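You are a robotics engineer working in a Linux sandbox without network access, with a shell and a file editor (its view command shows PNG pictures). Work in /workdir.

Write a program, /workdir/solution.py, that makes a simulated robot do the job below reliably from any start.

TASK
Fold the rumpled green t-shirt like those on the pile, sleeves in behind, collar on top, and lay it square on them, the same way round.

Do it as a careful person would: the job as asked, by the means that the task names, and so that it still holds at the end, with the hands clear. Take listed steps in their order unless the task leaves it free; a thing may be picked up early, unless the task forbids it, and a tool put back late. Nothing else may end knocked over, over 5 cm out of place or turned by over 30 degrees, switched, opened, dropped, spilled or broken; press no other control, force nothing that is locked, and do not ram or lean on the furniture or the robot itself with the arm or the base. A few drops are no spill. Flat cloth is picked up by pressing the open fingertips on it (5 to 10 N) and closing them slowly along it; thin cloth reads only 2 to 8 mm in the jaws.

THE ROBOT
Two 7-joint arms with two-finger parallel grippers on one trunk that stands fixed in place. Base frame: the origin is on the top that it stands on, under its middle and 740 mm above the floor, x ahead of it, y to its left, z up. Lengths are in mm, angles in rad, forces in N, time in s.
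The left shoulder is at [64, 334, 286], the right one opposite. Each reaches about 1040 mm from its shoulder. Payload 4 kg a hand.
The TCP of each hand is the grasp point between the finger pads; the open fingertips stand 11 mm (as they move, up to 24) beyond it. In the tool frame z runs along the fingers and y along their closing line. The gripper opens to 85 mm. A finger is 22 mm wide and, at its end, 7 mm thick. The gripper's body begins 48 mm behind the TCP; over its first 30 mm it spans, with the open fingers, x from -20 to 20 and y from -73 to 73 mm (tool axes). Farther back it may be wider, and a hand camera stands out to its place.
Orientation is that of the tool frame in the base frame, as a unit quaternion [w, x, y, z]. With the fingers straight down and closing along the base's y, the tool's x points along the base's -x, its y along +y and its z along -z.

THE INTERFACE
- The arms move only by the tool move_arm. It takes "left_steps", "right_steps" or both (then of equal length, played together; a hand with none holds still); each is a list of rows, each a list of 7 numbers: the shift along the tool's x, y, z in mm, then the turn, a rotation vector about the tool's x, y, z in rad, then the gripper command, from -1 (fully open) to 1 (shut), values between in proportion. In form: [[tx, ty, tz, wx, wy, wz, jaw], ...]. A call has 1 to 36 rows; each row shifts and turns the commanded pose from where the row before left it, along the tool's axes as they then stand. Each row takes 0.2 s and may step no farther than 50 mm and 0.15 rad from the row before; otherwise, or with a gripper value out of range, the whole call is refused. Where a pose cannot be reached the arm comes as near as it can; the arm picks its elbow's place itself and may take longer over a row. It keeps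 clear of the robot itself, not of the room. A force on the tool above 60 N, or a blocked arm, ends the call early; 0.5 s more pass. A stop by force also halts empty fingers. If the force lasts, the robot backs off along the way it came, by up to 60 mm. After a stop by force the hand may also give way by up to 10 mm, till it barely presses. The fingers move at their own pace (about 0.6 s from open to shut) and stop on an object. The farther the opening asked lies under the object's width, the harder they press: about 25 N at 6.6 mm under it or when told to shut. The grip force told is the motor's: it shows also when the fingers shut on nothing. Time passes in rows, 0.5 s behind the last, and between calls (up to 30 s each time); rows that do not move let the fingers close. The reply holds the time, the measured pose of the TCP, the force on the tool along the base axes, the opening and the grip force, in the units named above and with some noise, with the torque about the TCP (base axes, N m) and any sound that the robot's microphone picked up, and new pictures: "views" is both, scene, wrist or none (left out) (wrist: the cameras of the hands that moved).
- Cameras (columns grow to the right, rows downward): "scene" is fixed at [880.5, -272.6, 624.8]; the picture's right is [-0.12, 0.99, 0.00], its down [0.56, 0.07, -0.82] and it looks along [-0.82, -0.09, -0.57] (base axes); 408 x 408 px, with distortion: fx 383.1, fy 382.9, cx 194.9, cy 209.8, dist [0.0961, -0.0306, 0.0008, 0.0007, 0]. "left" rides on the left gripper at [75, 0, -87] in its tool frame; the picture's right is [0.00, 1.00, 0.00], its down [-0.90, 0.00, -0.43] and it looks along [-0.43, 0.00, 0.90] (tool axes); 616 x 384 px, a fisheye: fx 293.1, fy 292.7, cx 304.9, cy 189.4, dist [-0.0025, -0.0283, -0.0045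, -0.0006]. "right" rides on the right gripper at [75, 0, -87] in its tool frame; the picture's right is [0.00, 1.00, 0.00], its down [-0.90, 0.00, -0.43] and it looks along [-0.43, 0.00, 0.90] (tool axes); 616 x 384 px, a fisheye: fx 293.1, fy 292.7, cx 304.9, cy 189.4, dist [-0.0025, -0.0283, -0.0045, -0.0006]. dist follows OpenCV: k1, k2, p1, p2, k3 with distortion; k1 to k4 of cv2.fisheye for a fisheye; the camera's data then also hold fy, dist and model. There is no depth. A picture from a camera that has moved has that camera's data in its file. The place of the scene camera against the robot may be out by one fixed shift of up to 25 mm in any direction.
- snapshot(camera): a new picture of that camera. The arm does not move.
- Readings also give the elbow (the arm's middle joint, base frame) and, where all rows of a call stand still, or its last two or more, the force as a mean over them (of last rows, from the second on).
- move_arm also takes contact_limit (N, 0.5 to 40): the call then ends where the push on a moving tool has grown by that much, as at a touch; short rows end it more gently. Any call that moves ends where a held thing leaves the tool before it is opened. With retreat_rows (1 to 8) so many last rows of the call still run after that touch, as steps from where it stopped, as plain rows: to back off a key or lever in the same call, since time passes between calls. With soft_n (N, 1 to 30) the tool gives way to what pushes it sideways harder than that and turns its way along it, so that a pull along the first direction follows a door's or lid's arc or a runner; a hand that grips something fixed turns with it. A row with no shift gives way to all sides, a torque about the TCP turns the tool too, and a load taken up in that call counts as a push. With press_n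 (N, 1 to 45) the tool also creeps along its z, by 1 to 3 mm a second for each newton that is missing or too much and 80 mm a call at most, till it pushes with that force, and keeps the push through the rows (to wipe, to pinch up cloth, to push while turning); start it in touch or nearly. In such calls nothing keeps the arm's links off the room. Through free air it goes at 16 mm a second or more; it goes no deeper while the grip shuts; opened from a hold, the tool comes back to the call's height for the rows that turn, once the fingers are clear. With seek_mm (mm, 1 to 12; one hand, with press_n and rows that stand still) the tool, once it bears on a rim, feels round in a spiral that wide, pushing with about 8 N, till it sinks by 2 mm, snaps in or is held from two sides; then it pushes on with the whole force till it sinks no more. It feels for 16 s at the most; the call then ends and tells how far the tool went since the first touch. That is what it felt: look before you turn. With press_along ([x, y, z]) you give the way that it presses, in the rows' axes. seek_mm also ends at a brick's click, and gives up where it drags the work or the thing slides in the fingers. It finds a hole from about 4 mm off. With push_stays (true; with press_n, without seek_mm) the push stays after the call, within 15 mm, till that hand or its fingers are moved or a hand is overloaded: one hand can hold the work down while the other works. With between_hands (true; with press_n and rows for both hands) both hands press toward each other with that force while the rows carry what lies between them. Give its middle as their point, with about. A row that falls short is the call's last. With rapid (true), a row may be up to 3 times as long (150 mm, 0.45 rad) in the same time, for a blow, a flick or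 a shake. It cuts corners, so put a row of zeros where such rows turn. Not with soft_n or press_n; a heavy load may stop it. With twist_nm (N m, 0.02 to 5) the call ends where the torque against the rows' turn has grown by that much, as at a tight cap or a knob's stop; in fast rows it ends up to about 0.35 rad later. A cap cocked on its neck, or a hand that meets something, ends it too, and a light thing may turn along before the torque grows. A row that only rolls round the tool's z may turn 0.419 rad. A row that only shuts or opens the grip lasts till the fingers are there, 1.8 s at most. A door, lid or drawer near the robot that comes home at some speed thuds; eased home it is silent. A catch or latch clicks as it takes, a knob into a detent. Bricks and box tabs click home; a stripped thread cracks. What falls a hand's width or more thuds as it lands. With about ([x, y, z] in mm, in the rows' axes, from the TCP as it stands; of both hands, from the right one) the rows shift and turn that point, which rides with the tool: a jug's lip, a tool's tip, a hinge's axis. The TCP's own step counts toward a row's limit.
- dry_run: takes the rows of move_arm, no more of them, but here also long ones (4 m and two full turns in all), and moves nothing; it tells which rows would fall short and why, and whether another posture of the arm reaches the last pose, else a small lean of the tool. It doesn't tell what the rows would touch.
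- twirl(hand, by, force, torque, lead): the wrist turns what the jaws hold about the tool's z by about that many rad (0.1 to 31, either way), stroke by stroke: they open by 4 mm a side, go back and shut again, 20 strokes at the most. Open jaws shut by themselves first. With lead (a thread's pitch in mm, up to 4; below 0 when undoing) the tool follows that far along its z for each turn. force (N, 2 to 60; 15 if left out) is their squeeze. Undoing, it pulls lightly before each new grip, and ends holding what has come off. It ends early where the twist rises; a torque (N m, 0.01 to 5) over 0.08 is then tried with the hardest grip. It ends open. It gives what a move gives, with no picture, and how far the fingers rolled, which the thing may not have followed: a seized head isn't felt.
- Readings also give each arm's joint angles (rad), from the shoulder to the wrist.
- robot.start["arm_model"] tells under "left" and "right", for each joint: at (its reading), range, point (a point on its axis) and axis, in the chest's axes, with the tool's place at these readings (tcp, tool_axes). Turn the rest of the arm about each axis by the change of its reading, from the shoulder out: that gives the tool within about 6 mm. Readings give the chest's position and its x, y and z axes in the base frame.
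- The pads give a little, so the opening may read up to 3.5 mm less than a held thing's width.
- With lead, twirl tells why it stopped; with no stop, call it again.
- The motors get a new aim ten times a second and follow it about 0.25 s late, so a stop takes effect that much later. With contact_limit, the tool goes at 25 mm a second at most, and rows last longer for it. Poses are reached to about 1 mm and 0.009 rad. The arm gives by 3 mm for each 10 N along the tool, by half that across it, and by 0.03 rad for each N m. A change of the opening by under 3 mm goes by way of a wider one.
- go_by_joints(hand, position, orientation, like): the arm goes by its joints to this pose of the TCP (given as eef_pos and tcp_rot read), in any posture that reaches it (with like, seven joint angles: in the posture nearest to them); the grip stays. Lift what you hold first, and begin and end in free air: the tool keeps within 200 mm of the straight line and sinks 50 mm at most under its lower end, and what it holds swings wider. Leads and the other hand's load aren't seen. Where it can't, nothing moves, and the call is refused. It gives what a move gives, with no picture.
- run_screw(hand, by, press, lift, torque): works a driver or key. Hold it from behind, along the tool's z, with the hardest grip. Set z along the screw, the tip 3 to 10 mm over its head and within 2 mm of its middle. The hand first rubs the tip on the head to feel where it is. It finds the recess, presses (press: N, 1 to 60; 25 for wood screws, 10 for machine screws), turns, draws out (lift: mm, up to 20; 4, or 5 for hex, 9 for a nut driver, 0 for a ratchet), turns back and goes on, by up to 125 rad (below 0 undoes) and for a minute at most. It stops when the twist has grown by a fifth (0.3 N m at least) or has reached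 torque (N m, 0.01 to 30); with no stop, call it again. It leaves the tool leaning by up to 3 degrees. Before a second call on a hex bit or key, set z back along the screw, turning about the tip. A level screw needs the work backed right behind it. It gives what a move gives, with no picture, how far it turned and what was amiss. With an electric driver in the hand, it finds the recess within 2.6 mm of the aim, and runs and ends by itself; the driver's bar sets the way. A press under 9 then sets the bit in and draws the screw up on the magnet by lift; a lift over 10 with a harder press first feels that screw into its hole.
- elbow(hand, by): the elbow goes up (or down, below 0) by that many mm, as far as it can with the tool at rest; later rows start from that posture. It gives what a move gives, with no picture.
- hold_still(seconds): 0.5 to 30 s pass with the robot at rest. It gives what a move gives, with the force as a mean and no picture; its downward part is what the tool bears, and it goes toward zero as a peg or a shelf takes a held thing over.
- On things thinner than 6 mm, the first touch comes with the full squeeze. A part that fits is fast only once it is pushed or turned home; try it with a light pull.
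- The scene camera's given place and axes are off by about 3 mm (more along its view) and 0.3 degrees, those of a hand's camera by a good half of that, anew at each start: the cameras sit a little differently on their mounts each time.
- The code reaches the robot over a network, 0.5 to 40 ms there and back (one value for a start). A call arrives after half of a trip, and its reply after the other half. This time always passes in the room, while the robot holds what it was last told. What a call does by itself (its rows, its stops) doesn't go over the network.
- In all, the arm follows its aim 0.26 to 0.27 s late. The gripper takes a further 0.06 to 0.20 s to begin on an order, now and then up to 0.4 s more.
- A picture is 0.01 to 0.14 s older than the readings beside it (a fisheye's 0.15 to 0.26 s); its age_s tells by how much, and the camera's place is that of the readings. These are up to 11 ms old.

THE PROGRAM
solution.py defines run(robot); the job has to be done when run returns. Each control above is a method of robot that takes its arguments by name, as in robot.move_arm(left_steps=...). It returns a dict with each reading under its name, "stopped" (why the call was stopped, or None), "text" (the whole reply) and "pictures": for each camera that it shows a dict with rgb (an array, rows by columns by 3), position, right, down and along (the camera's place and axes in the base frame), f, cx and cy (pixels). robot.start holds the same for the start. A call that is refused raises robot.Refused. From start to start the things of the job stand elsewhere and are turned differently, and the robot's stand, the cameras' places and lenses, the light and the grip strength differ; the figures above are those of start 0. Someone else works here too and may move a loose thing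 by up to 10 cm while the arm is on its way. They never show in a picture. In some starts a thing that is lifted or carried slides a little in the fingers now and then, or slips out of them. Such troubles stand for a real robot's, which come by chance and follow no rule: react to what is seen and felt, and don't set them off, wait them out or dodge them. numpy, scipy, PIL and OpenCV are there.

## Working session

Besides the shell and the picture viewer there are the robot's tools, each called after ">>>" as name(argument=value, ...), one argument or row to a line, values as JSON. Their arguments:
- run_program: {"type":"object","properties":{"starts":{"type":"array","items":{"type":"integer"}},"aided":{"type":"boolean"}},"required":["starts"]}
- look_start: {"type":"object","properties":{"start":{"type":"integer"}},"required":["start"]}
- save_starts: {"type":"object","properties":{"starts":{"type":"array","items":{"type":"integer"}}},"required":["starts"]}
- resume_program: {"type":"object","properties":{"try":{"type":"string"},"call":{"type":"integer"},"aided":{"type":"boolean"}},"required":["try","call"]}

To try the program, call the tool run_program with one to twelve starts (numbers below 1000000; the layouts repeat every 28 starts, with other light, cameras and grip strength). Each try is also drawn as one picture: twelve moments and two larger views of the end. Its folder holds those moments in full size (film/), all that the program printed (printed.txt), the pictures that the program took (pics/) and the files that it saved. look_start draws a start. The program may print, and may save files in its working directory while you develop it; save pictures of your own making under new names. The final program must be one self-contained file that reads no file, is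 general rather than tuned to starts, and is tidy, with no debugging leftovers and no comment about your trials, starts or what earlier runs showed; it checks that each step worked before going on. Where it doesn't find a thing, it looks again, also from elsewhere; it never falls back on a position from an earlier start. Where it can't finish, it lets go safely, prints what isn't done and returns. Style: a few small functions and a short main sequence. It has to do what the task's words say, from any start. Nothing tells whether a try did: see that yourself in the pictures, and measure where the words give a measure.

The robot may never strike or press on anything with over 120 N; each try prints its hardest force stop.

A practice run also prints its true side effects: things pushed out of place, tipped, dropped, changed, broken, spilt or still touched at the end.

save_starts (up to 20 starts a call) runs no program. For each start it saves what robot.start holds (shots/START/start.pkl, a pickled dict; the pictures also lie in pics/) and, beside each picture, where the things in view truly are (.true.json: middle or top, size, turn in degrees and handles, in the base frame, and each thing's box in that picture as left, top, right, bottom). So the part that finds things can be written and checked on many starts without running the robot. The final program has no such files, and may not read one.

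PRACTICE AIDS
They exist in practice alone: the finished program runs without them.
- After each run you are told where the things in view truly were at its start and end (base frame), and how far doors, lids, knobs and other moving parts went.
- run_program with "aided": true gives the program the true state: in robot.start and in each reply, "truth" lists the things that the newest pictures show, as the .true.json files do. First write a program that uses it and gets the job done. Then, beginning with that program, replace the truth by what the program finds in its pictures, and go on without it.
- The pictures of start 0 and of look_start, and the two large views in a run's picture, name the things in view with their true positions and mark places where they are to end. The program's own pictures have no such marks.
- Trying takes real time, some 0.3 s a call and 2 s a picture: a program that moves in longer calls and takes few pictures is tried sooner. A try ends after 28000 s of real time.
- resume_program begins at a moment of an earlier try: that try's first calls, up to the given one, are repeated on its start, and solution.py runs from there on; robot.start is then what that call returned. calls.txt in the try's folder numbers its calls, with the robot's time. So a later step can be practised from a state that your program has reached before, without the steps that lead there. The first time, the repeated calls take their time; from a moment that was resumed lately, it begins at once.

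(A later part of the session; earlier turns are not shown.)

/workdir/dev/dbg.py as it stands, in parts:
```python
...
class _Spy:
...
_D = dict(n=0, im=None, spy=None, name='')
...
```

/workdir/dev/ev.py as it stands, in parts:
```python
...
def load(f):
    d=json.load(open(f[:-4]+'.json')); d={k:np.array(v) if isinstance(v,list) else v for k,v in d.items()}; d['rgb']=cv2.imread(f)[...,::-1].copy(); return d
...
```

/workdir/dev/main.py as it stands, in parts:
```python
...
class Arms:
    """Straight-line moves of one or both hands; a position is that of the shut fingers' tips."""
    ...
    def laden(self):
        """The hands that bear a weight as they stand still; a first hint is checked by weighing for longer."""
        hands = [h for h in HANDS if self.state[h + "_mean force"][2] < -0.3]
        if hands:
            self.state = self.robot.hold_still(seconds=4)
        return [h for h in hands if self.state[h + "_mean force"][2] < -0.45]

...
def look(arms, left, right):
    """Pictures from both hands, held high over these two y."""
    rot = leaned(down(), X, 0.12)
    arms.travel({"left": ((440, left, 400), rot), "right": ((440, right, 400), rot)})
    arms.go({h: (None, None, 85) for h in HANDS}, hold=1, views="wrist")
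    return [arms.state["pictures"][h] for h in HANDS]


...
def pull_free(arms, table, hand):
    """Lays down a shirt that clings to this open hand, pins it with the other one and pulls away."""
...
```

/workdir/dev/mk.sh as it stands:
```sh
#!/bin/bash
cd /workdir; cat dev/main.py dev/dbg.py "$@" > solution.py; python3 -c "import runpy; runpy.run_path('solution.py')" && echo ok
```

View /tmp/m1.png

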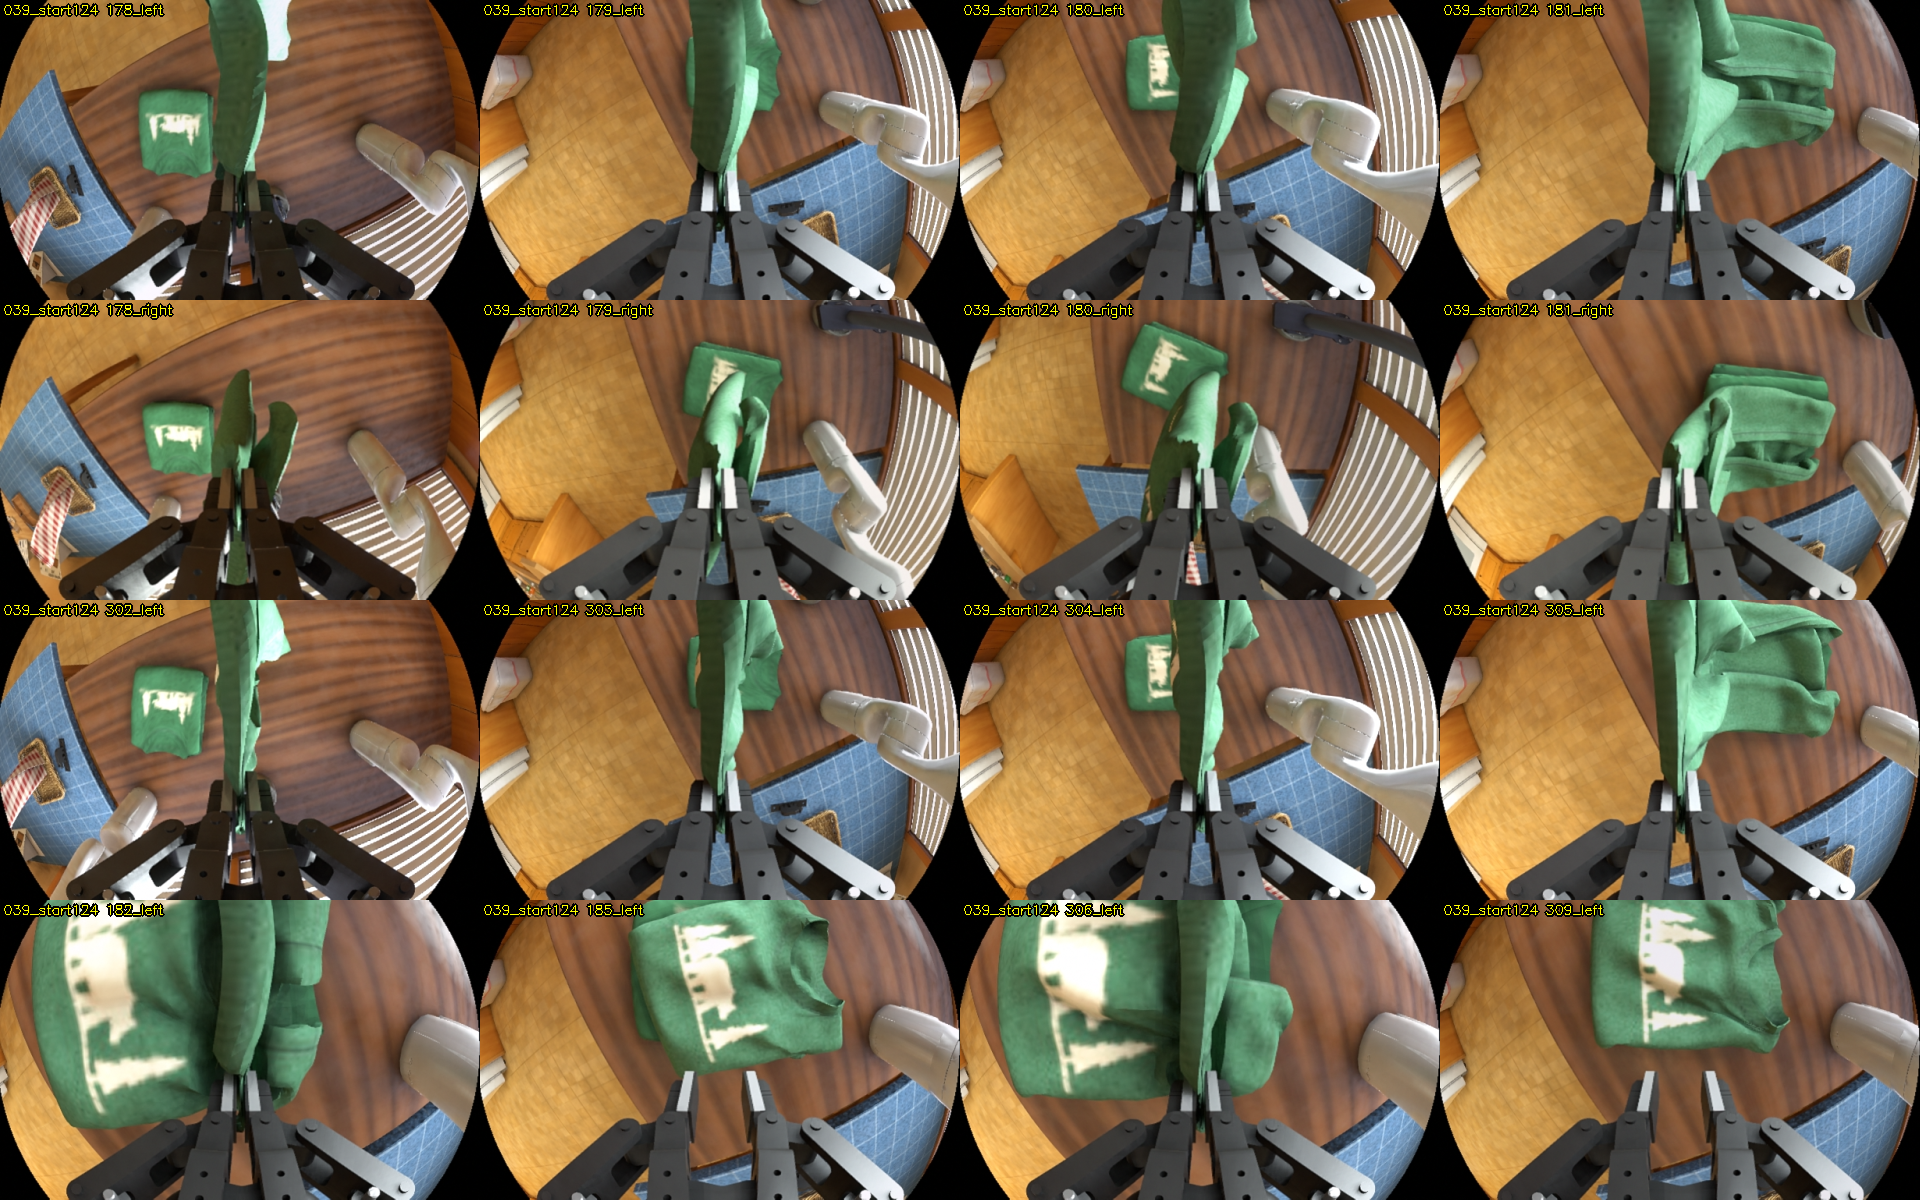

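```bash
cd /workdir; cat > dev/t_snag.py <<'E'

def run(robot):
    spy = _D['spy'] = _Spy(robot); arms = Arms(spy)
    class T: front, wall, near, end, y = 487., -770., 137., -66., -286.
    print('laden before', arms.laden())
    pull_free(arms, T, 'right')
    look(arms, T.y + 150, T.y - 150); print('laden after', arms.laden())
E
dev/mk.sh dev/t_snag.py
```

```text
ok
```

>>> resume_program(
  try="036_start124",
  call=19,
)

```text
start 124: the program ran to its end; ended at 104 s after 14 calls; force stops 0; side effects: none; picture: runs/040_start124/film.png
truly, at the start (base frame, mm): green t-shirt middle [280.0, -474.0, 26.0]; folded green t-shirt middle [276.0, 144.0, 31.0], turned 65.0 degrees; folded green t-shirt middle [267.0, 140.0, 10.0], turned 62.0 degrees
truly, at the end (base frame, mm): green t-shirt middle [366.0, -470.0, 14.0]
laden before ['right']
laden after []
```

```bash
cd /workdir; sed -i 's/for h in HANDS}, hold=1, views="wrist")/for h in HANDS}, hold=2, views="wrist")/' dev/main.py; cp dev/main.py dev/main_041.py; cp dev/main.py solution.py; python3 -c "import runpy; runpy.run_path('solution.py')" && echo ok; awk 'length>120' solution.py | wc -l; diff dev/main_036.py solution.py
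```

```text
ok
0
28c28
< MOST_STEPS = 32
---
> MOST_STEPS = 45
159a160,166
>     def laden(self):
>         """The hands that bear a weight as they stand still; a first hint is checked by weighing for longer."""
>         hands = [h for h in HANDS if self.state[h + "_mean force"][2] < -0.3]
>         if hands:
>             self.state = self.robot.hold_still(seconds=4)
>         return [h for h in hands if self.state[h + "_mean force"][2] < -0.45]
> 
502c509
<     arms.go({h: (None, None, 85) for h in HANDS}, hold=1, views="wrist")
---
>     arms.go({h: (None, None, 85) for h in HANDS}, hold=2, views="wrist")
546,547c553,554
< def draw_out(arms, table, hand, side=1):
<     """Lifts the held shirt high and draws it out along the free place, to the left (1) or to the right (-1)."""
---
> def trail(arms, table, hand, side):
>     """Lifts the shirt high and trails it along the free place, to the left (1) or to the right (-1)."""
554a562,566
> 
> 
> def draw_out(arms, table, hand, side=1):
>     """Draws the held shirt out on the free place and lets it go."""
>     trail(arms, table, hand, side)
557a570,583
> def pull_free(arms, table, hand):
>     """Lays down a shirt that clings to this open hand, pins it with the other one and pulls away."""
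>     other = HANDS[1 - HANDS.index(hand)]
>     make_room(arms, table, hand, table.end if hand == "right" else table.y)
>     arms.go({h: (None, None, 20) for h in HANDS}, hold=1)
>     trail(arms, table, hand, SIDE[hand])
>     pin = arms.pos(hand) + (35, -200 * SIDE[hand], 0)
>     arms.travel({other: (at(pin, 110), leaned(down(), SIDE[other] * Y, APART))})
>     arms.go({other: (at(pin, 20),), "step": 30})
>     arms.go({other: (None,)}, hold=8, press_n=10, push_stays=True)
>     arms.go({hand: ((440, arms.pos(hand)[1], 280),), "step": 20}, contact_limit=15)
>     arms.go({other: (at(pin, 110),)})
> 
> 
789a816,818
>     laden = arms.laden()
>     if laden:
>         return pull_free, laden[0]
```

>>> run_program(
  starts=[140,141,143,144,149,150,153,154,156,162,165,167],
)

```text
start 140: the program ran to its end; ended at 283 s after 99 calls; force stops 0; side effects: none; picture: runs/041_start140/film.png
truly, at the start (base frame, mm): green t-shirt middle [309.0, -297.0, 26.0]; folded green t-shirt middle [257.0, 152.0, 31.0], turned 101.0 degrees; folded green t-shirt middle [246.0, 139.0, 10.0], turned 98.0 degrees
truly, at the end (base frame, mm): green t-shirt middle [265.0, 149.0, 55.0]; folded green t-shirt middle [257.0, 152.0, 31.0], turned 101.0 degrees
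Done: the shirt lies folded on the pile.

start 141: the program ran to its end; ended at 279 s after 99 calls; force stops 0; side effects: none; picture: runs/041_start141/film.png
truly, at the start (base frame, mm): green t-shirt middle [305.0, -111.0, 26.0]
truly, at the end (base frame, mm): green t-shirt middle [314.0, 433.0, 56.0]; folded green t-shirt middle [302.0, 432.0, 31.0], turned 100.0 degrees; folded green t-shirt middle [291.0, 420.0, 10.0], turned 97.0 degrees
Done: the shirt lies folded on the pile.

start 143: the program ran to its end; ended at 277 s after 99 calls; force stops 0; side effects: none; picture: runs/041_start143/film.png
truly, at the start (base frame, mm): green t-shirt middle [268.0, -158.0, 26.0]
truly, at the end (base frame, mm): green t-shirt middle [303.0, 375.0, 56.0]; folded green t-shirt middle [295.0, 372.0, 31.0], turned 65.0 degrees; folded green t-shirt middle [286.0, 368.0, 10.0], turned 63.0 degrees
Done: the shirt lies folded on the pile.

start 144: the program ran to its end; ended at 287 s after 103 calls; force stops 0; side effects: none; picture: runs/041_start144/film.png
truly, at the start (base frame, mm): green t-shirt middle [245.0, -87.0, 26.0]
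truly, at the end (base frame, mm): green t-shirt middle [141.0, 527.0, 55.0]
Looking again: the pile is not in view
Done: the shirt lies folded on the pile.

start 149: the program ran to its end; ended at 274 s after 99 calls; force stops 0; side effects: none; picture: runs/041_start149/film.png
truly, at the start (base frame, mm): green t-shirt middle [355.0, -183.0, 26.0]
truly, at the end (base frame, mm): green t-shirt middle [287.0, 507.0, 55.0]; folded green t-shirt middle [277.0, 510.0, 31.0], turned 110.0 degrees; folded green t-shirt middle [268.0, 500.0, 10.0], turned 107.0 degrees
Done: the shirt lies folded on the pile.

start 150: the program ran to its end; ended at 276 s after 100 calls; force stops 0; side effects: none; picture: runs/041_start150/film.png
truly, at the start (base frame, mm): green t-shirt middle [312.0, -198.0, 26.0]
truly, at the end (base frame, mm): green t-shirt middle [294.0, 343.0, 56.0]; folded green t-shirt middle [283.0, 346.0, 31.0], turned 67.0 degrees; folded green t-shirt middle [274.0, 341.0, 10.0], turned 65.0 degrees
Done: the shirt lies folded on the pile.

start 153: the program ran to its end; ended at 587 s after 196 calls; force stops 0; side effects: none; picture: runs/041_start153/film.png
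truly, at the start (base frame, mm): green t-shirt middle [269.0, -294.0, 26.0]; folded green t-shirt middle [253.0, 136.0, 31.0], turned 87.0 degrees; folded green t-shirt middle [243.0, 136.0, 10.0], turned 84.0 degrees
truly, at the end (base frame, mm): green t-shirt middle [266.0, 134.0, 54.0]; folded green t-shirt middle [253.0, 136.0, 31.0], turned 87.0 degrees
Done: the shirt lies folded on the pile.

start 154: the program ran to its end; ended at 384 s after 135 calls; force stops 0; side effects: none; picture: runs/041_start154/film.png
truly, at the start (base frame, mm): green t-shirt middle [325.0, -165.0, 26.0]
truly, at the end (base frame, mm): green t-shirt middle [286.0, 443.0, 54.0]; folded green t-shirt middle [274.0, 449.0, 31.0], turned 118.0 degrees; folded green t-shirt middle [268.0, 444.0, 10.0], turned 116.0 degrees
Done: the shirt lies folded on the pile.

start 156: the program ran to its end; ended at 417 s after 147 calls; force stops 0; side effects: none; picture: runs/041_start156/film.png
truly, at the start (base frame, mm): green t-shirt middle [261.0, -474.0, 26.0]; folded green t-shirt middle [243.0, 130.0, 31.0], turned 104.0 degrees
truly, at the end (base frame, mm): green t-shirt middle [250.0, 125.0, 56.0]; folded green t-shirt middle [243.0, 130.0, 31.0], turned 104.0 degrees
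Done: the shirt lies folded on the pile.

start 162: the program ran to its end; ended at 344 s after 123 calls; force stops 0; side effects: none; picture: runs/041_start162/film.png
truly, at the start (base frame, mm): green t-shirt middle [283.0, -116.0, 26.0]
truly, at the end (base frame, mm): green t-shirt middle [299.0, 362.0, 56.0]; folded green t-shirt middle [298.0, 365.0, 31.0], turned 68.0 degrees; folded green t-shirt middle [288.0, 361.0, 10.0], turned 66.0 degrees
Done: the shirt lies folded on the pile.

start 165: the program ran to its end; ended at 696 s after 252 calls; force stops 0; side effects: none; picture: runs/041_start165/film.png
truly, at the start (base frame, mm): green t-shirt middle [310.0, -474.0, 26.0]; folded green t-shirt middle [232.0, 89.0, 31.0], turned 72.0 degrees; folded green t-shirt middle [222.0, 87.0, 10.0], turned 69.0 degrees
truly, at the end (base frame, mm): green t-shirt middle [243.0, 88.0, 56.0]; folded green t-shirt middle [232.0, 89.0, 31.0], turned 72.0 degrees
Done: the shirt lies folded on the pile.

start 167: the program ran to its end; ended at 388 s after 135 calls; force stops 0; side effects: none; picture: runs/041_start167/film.png
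truly, at the start (base frame, mm): green t-shirt middle [251.0, -115.0, 26.0]
truly, at the end (base frame, mm): green t-shirt middle [292.0, 420.0, 54.0]; folded green t-shirt middle [281.0, 417.0, 31.0], turned 122.0 degrees; folded green t-shirt middle [275.0, 412.0, 10.0], turned 119.0 degrees
Done: the shirt lies folded on the pile.
```

```bash
cd /workdir; python3 dev/ev.py /tmp/e1.png runs/041_start14[0134]; python3 dev/ev.py /tmp/e2.png runs/041_start{149,150,153,154}; python3 dev/ev.py /tmp/e3.png runs/041_start{156,162,165,167}
python3 - <<'E'
import glob,json,numpy as np
for r in sorted(glob.glob('/workdir/runs/041_*')):
    fs=sorted(glob.glob(r+'/pics/*_left.json'))
    print(r[-3:],'weighings',open(r+'/calls.txt').read().count('hold_still'),'left camera y at each look:',[int(json.load(open(f))['position'][1]) for f in fs])
E
cmp solution.py runs/041_start140/solution.py && echo same; grep -n "open(\|#\|import" solution.py
```

```text
041_start140 turn 1.3 pile print turn 0.1 print shift [-10.  -2.] extent [[[-102.0, 105.0], [-88.0, 87.0]], [[-107.0, 111.0], [-89.0, 89.0]]] 0.84 overhang 12
041_start141 turn 3.6 pile print turn 1.2 print shift [-11.   2.] extent [[[-101.0, 104.0], [-88.0, 87.0]], [[-99.0, 108.0], [-92.0, 93.0]]] 1.03 overhang 12
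041_start143 turn 4.8 pile print turn 0.5 print shift [-4.  2.] extent [[[-102.0, 105.0], [-88.0, 87.0]], [[-107.0, 109.0], [-84.0, 95.0]]] 0.95 overhang 17
041_start144 turn -0.3 pile print turn -0.0 print shift [ 2. 22.] extent [[[-105.0, 107.0], [-89.0, 89.0]], [[-101.0, 118.0], [-91.0, 92.0]]] 0.98 overhang 12
041_start149 turn 2.6 pile print turn -1.0 print shift [-15.  -5.] extent [[[-101.0, 104.0], [-89.0, 88.0]], [[-105.0, 110.0], [-89.0, 87.0]]] 0.90 overhang 12
041_start150 turn 4.1 pile print turn -0.2 print shift [-7.  2.] extent [[[-103.0, 104.0], [-87.0, 87.0]], [[-108.0, 109.0], [-86.0, 91.0]]] 0.77 overhang 16
041_start153 turn -3.1 pile print turn 0.7 print shift [-3.  7.] extent [[[-102.0, 105.0], [-87.0, 87.0]], [[-102.0, 112.0], [-90.0, 92.0]]] 1.03 overhang 9
041_start154 turn -5.1 pile print turn -0.9 print shift [-8. -4.] extent [[[-101.0, 104.0], [-89.0, 88.0]], [[-99.0, 108.0], [-90.0, 88.0]]] 0.92 overhang 10
041_start156 turn 4.1 pile print turn 0.1 print shift [-21.  13.] extent [[[-102.0, 105.0], [-88.0, 88.0]], [[-107.0, 112.0], [-101.0, 90.0]]] 1.04 overhang 16
041_start162 turn -0.9 pile print turn 0.2 print shift [-2. 17.] extent [[[-102.0, 104.0], [-87.0, 87.0]], [[-115.0, 108.0], [-86.0, 89.0]]] 0.92 overhang 20
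041_start165 turn 1.0 pile print turn -1.3 print shift [-6.  6.] extent [[[-101.0, 105.0], [-86.0, 86.0]], [[-101.0, 111.0], [-85.0, 93.0]]] 1.01 overhang 9
041_start167 turn -5.2 pile print turn -0.4 print shift [-4. -4.] extent [[[-101.0, 103.0], [-89.0, 88.0]], [[-97.0, 107.0], [-90.0, 87.0]]] 0.93 overhang 6
140 weighings 0 left camera y at each look: [-27, 299, -102, -118, -117, -118, -118, -118, 134, 149]
141 weighings 0 left camera y at each look: [5, 299, 88, 88, 89, 89, 89, 89, 416, 430]
143 weighings 0 left camera y at each look: [-21, 299, 89, 89, 89, 88, 90, 89, 365, 371]
144 weighings 0 left camera y at each look: [-36, 300, 450, 90, 90, 90, 90, 90, 90, 518, 522]
149 weighings 0 left camera y at each look: [0, 300, 89, 90, 90, 90, 90, 90, 494, 511]
150 weighings 1 left camera y at each look: [-79, 299, 83, 67, 67, 67, 67, 67, 335, 343]
153 weighings 1 left camera y at each look: [-35, 299, -109, -117, -119, -121, -119, -121, -120, -121, -120, -121, -121, -120, -121, -121, 116, 133]
154 weighings 0 left camera y at each look: [-27, 299, 89, 89, 89, 89, 89, 89, 89, 89, 88, 434, 448]
156 weighings 0 left camera y at each look: [-79, 300, -125, -142, -144, -145, -145, -144, -146, -144, -145, -147, 106, 132]
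162 weighings 0 left camera y at each look: [2, 298, 88, 87, 87, 87, 88, 87, 87, 86, 357, 364]
165 weighings 0 left camera y at each look: [-4, 299, -160, -174, -178, -179, -181, -178, 64, 86, -146, -38, 86, -146, -166, -176, -178, -178, -178, -178, -181, -180, 64, 86]
167 weighings 0 left camera y at each look: [-30, 299, 89, 89, 89, 90, 89, 89, 88, 88, 89, 403, 417]
same
2:from collections import namedtuple
3:from contextlib import suppress
4:from itertools import permutations
6:import cv2
7:import numpy as np
8:from scipy import ndimage
9:from scipy.spatial.transform import Rotation
23:# The shirt's outline, measured along it from the hem and across it from its middle.
50:# Geometry
137:# Moving
272:# Seeing
542:# Spreading
670:# Folding
798:# The job
```

View /tmp/e1.png

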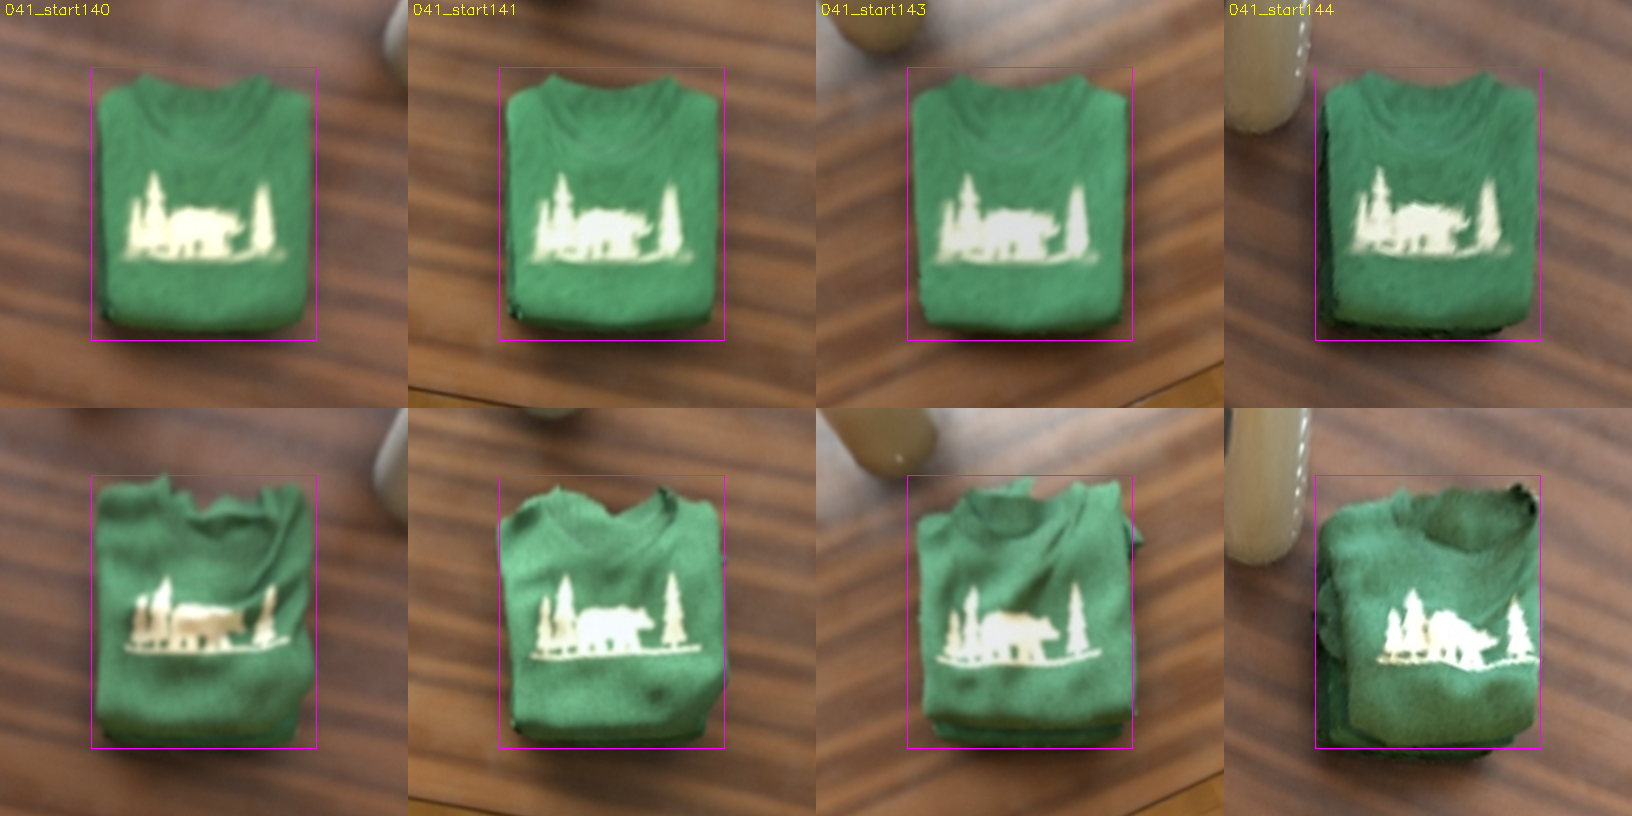

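View /tmp/e2.png

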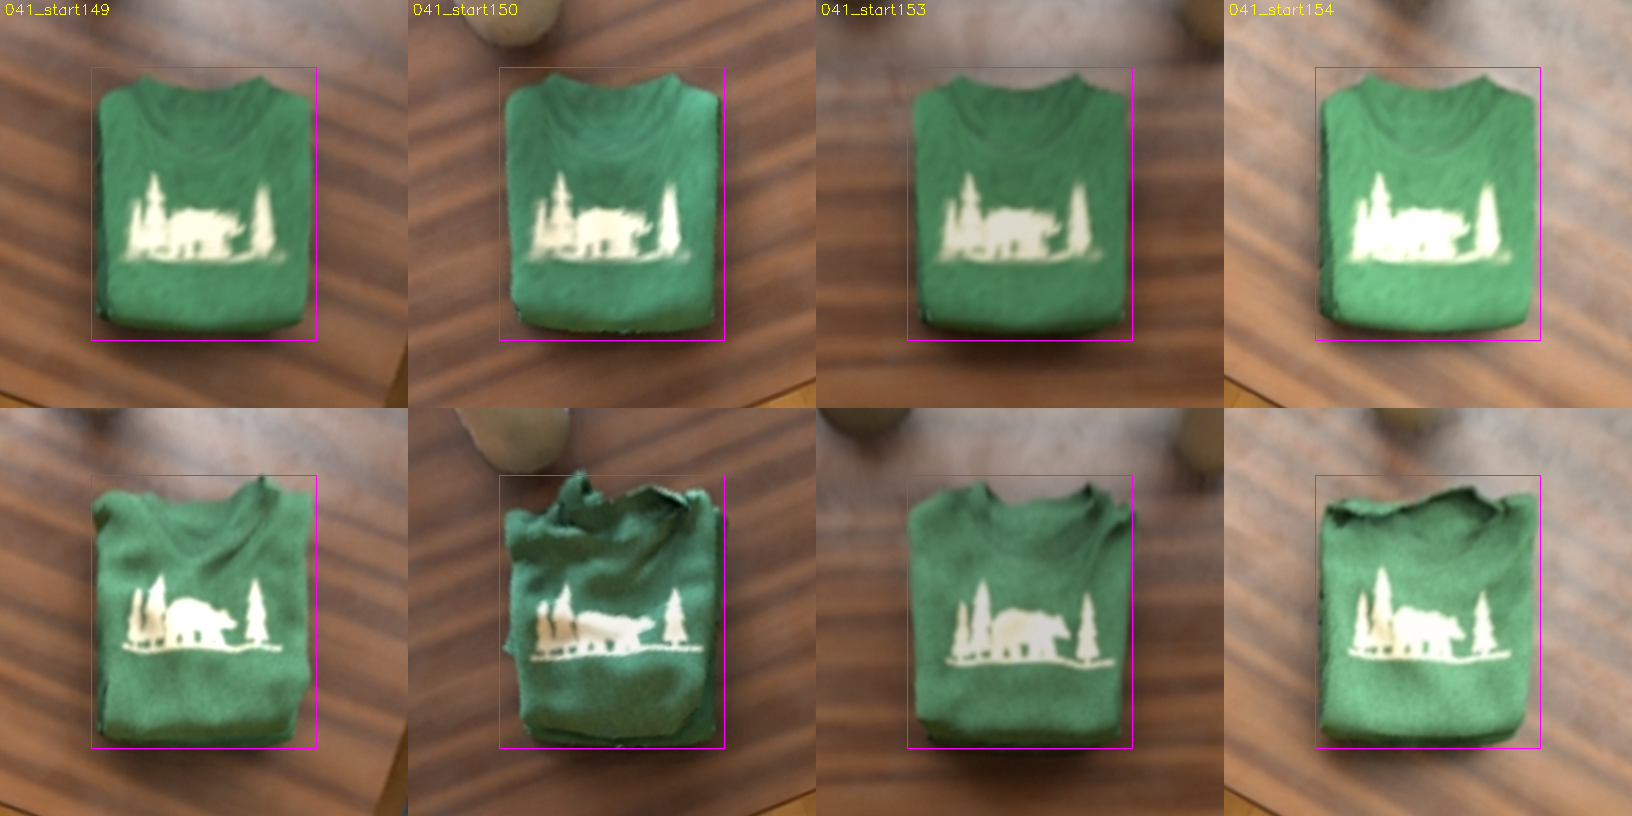

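View /tmp/e3.png

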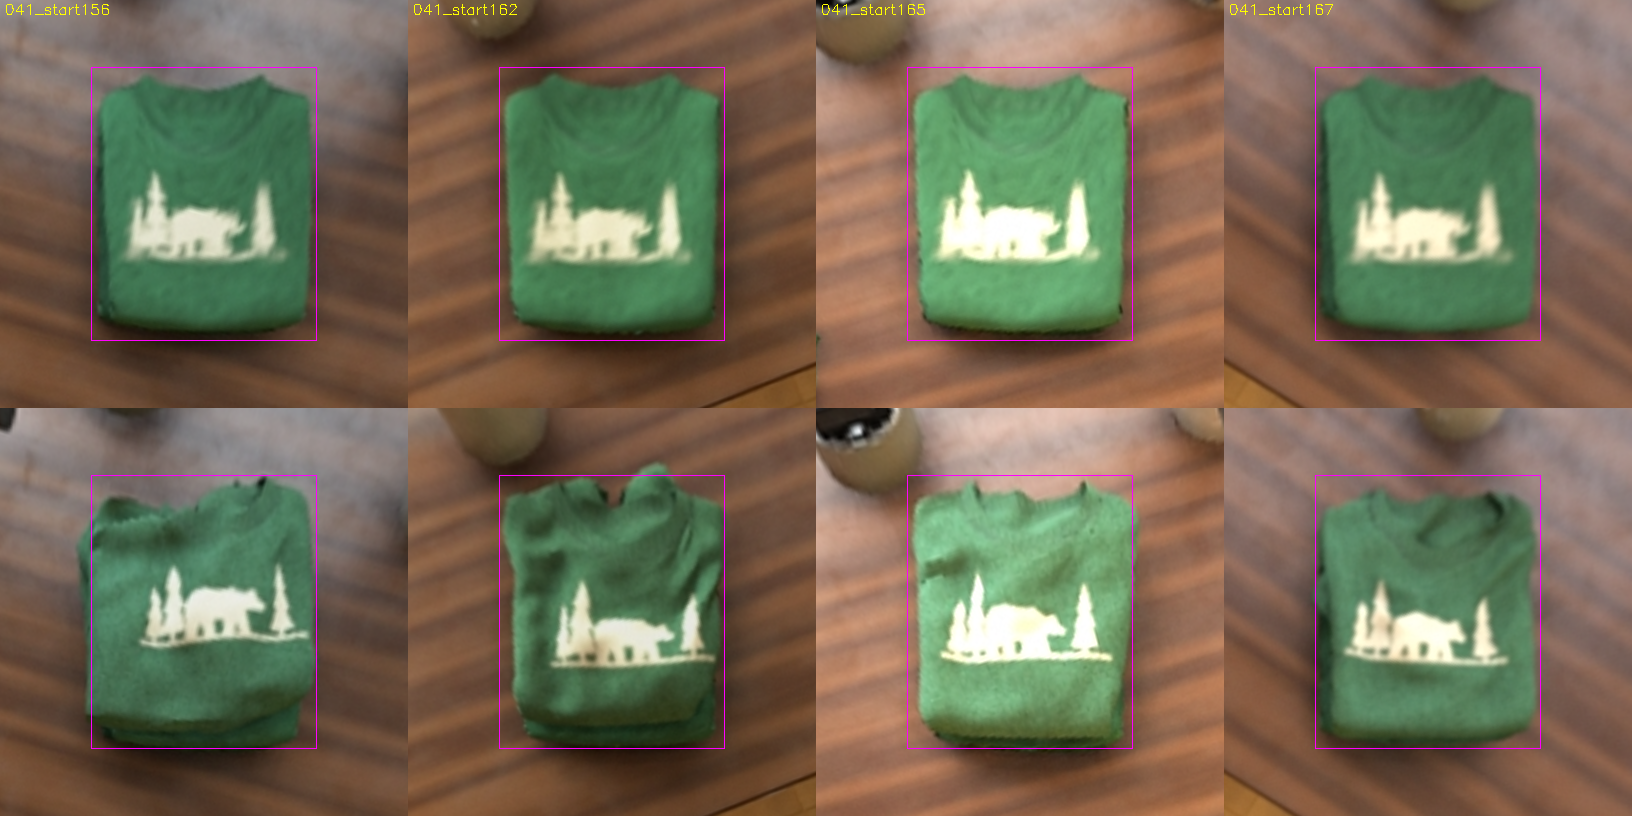

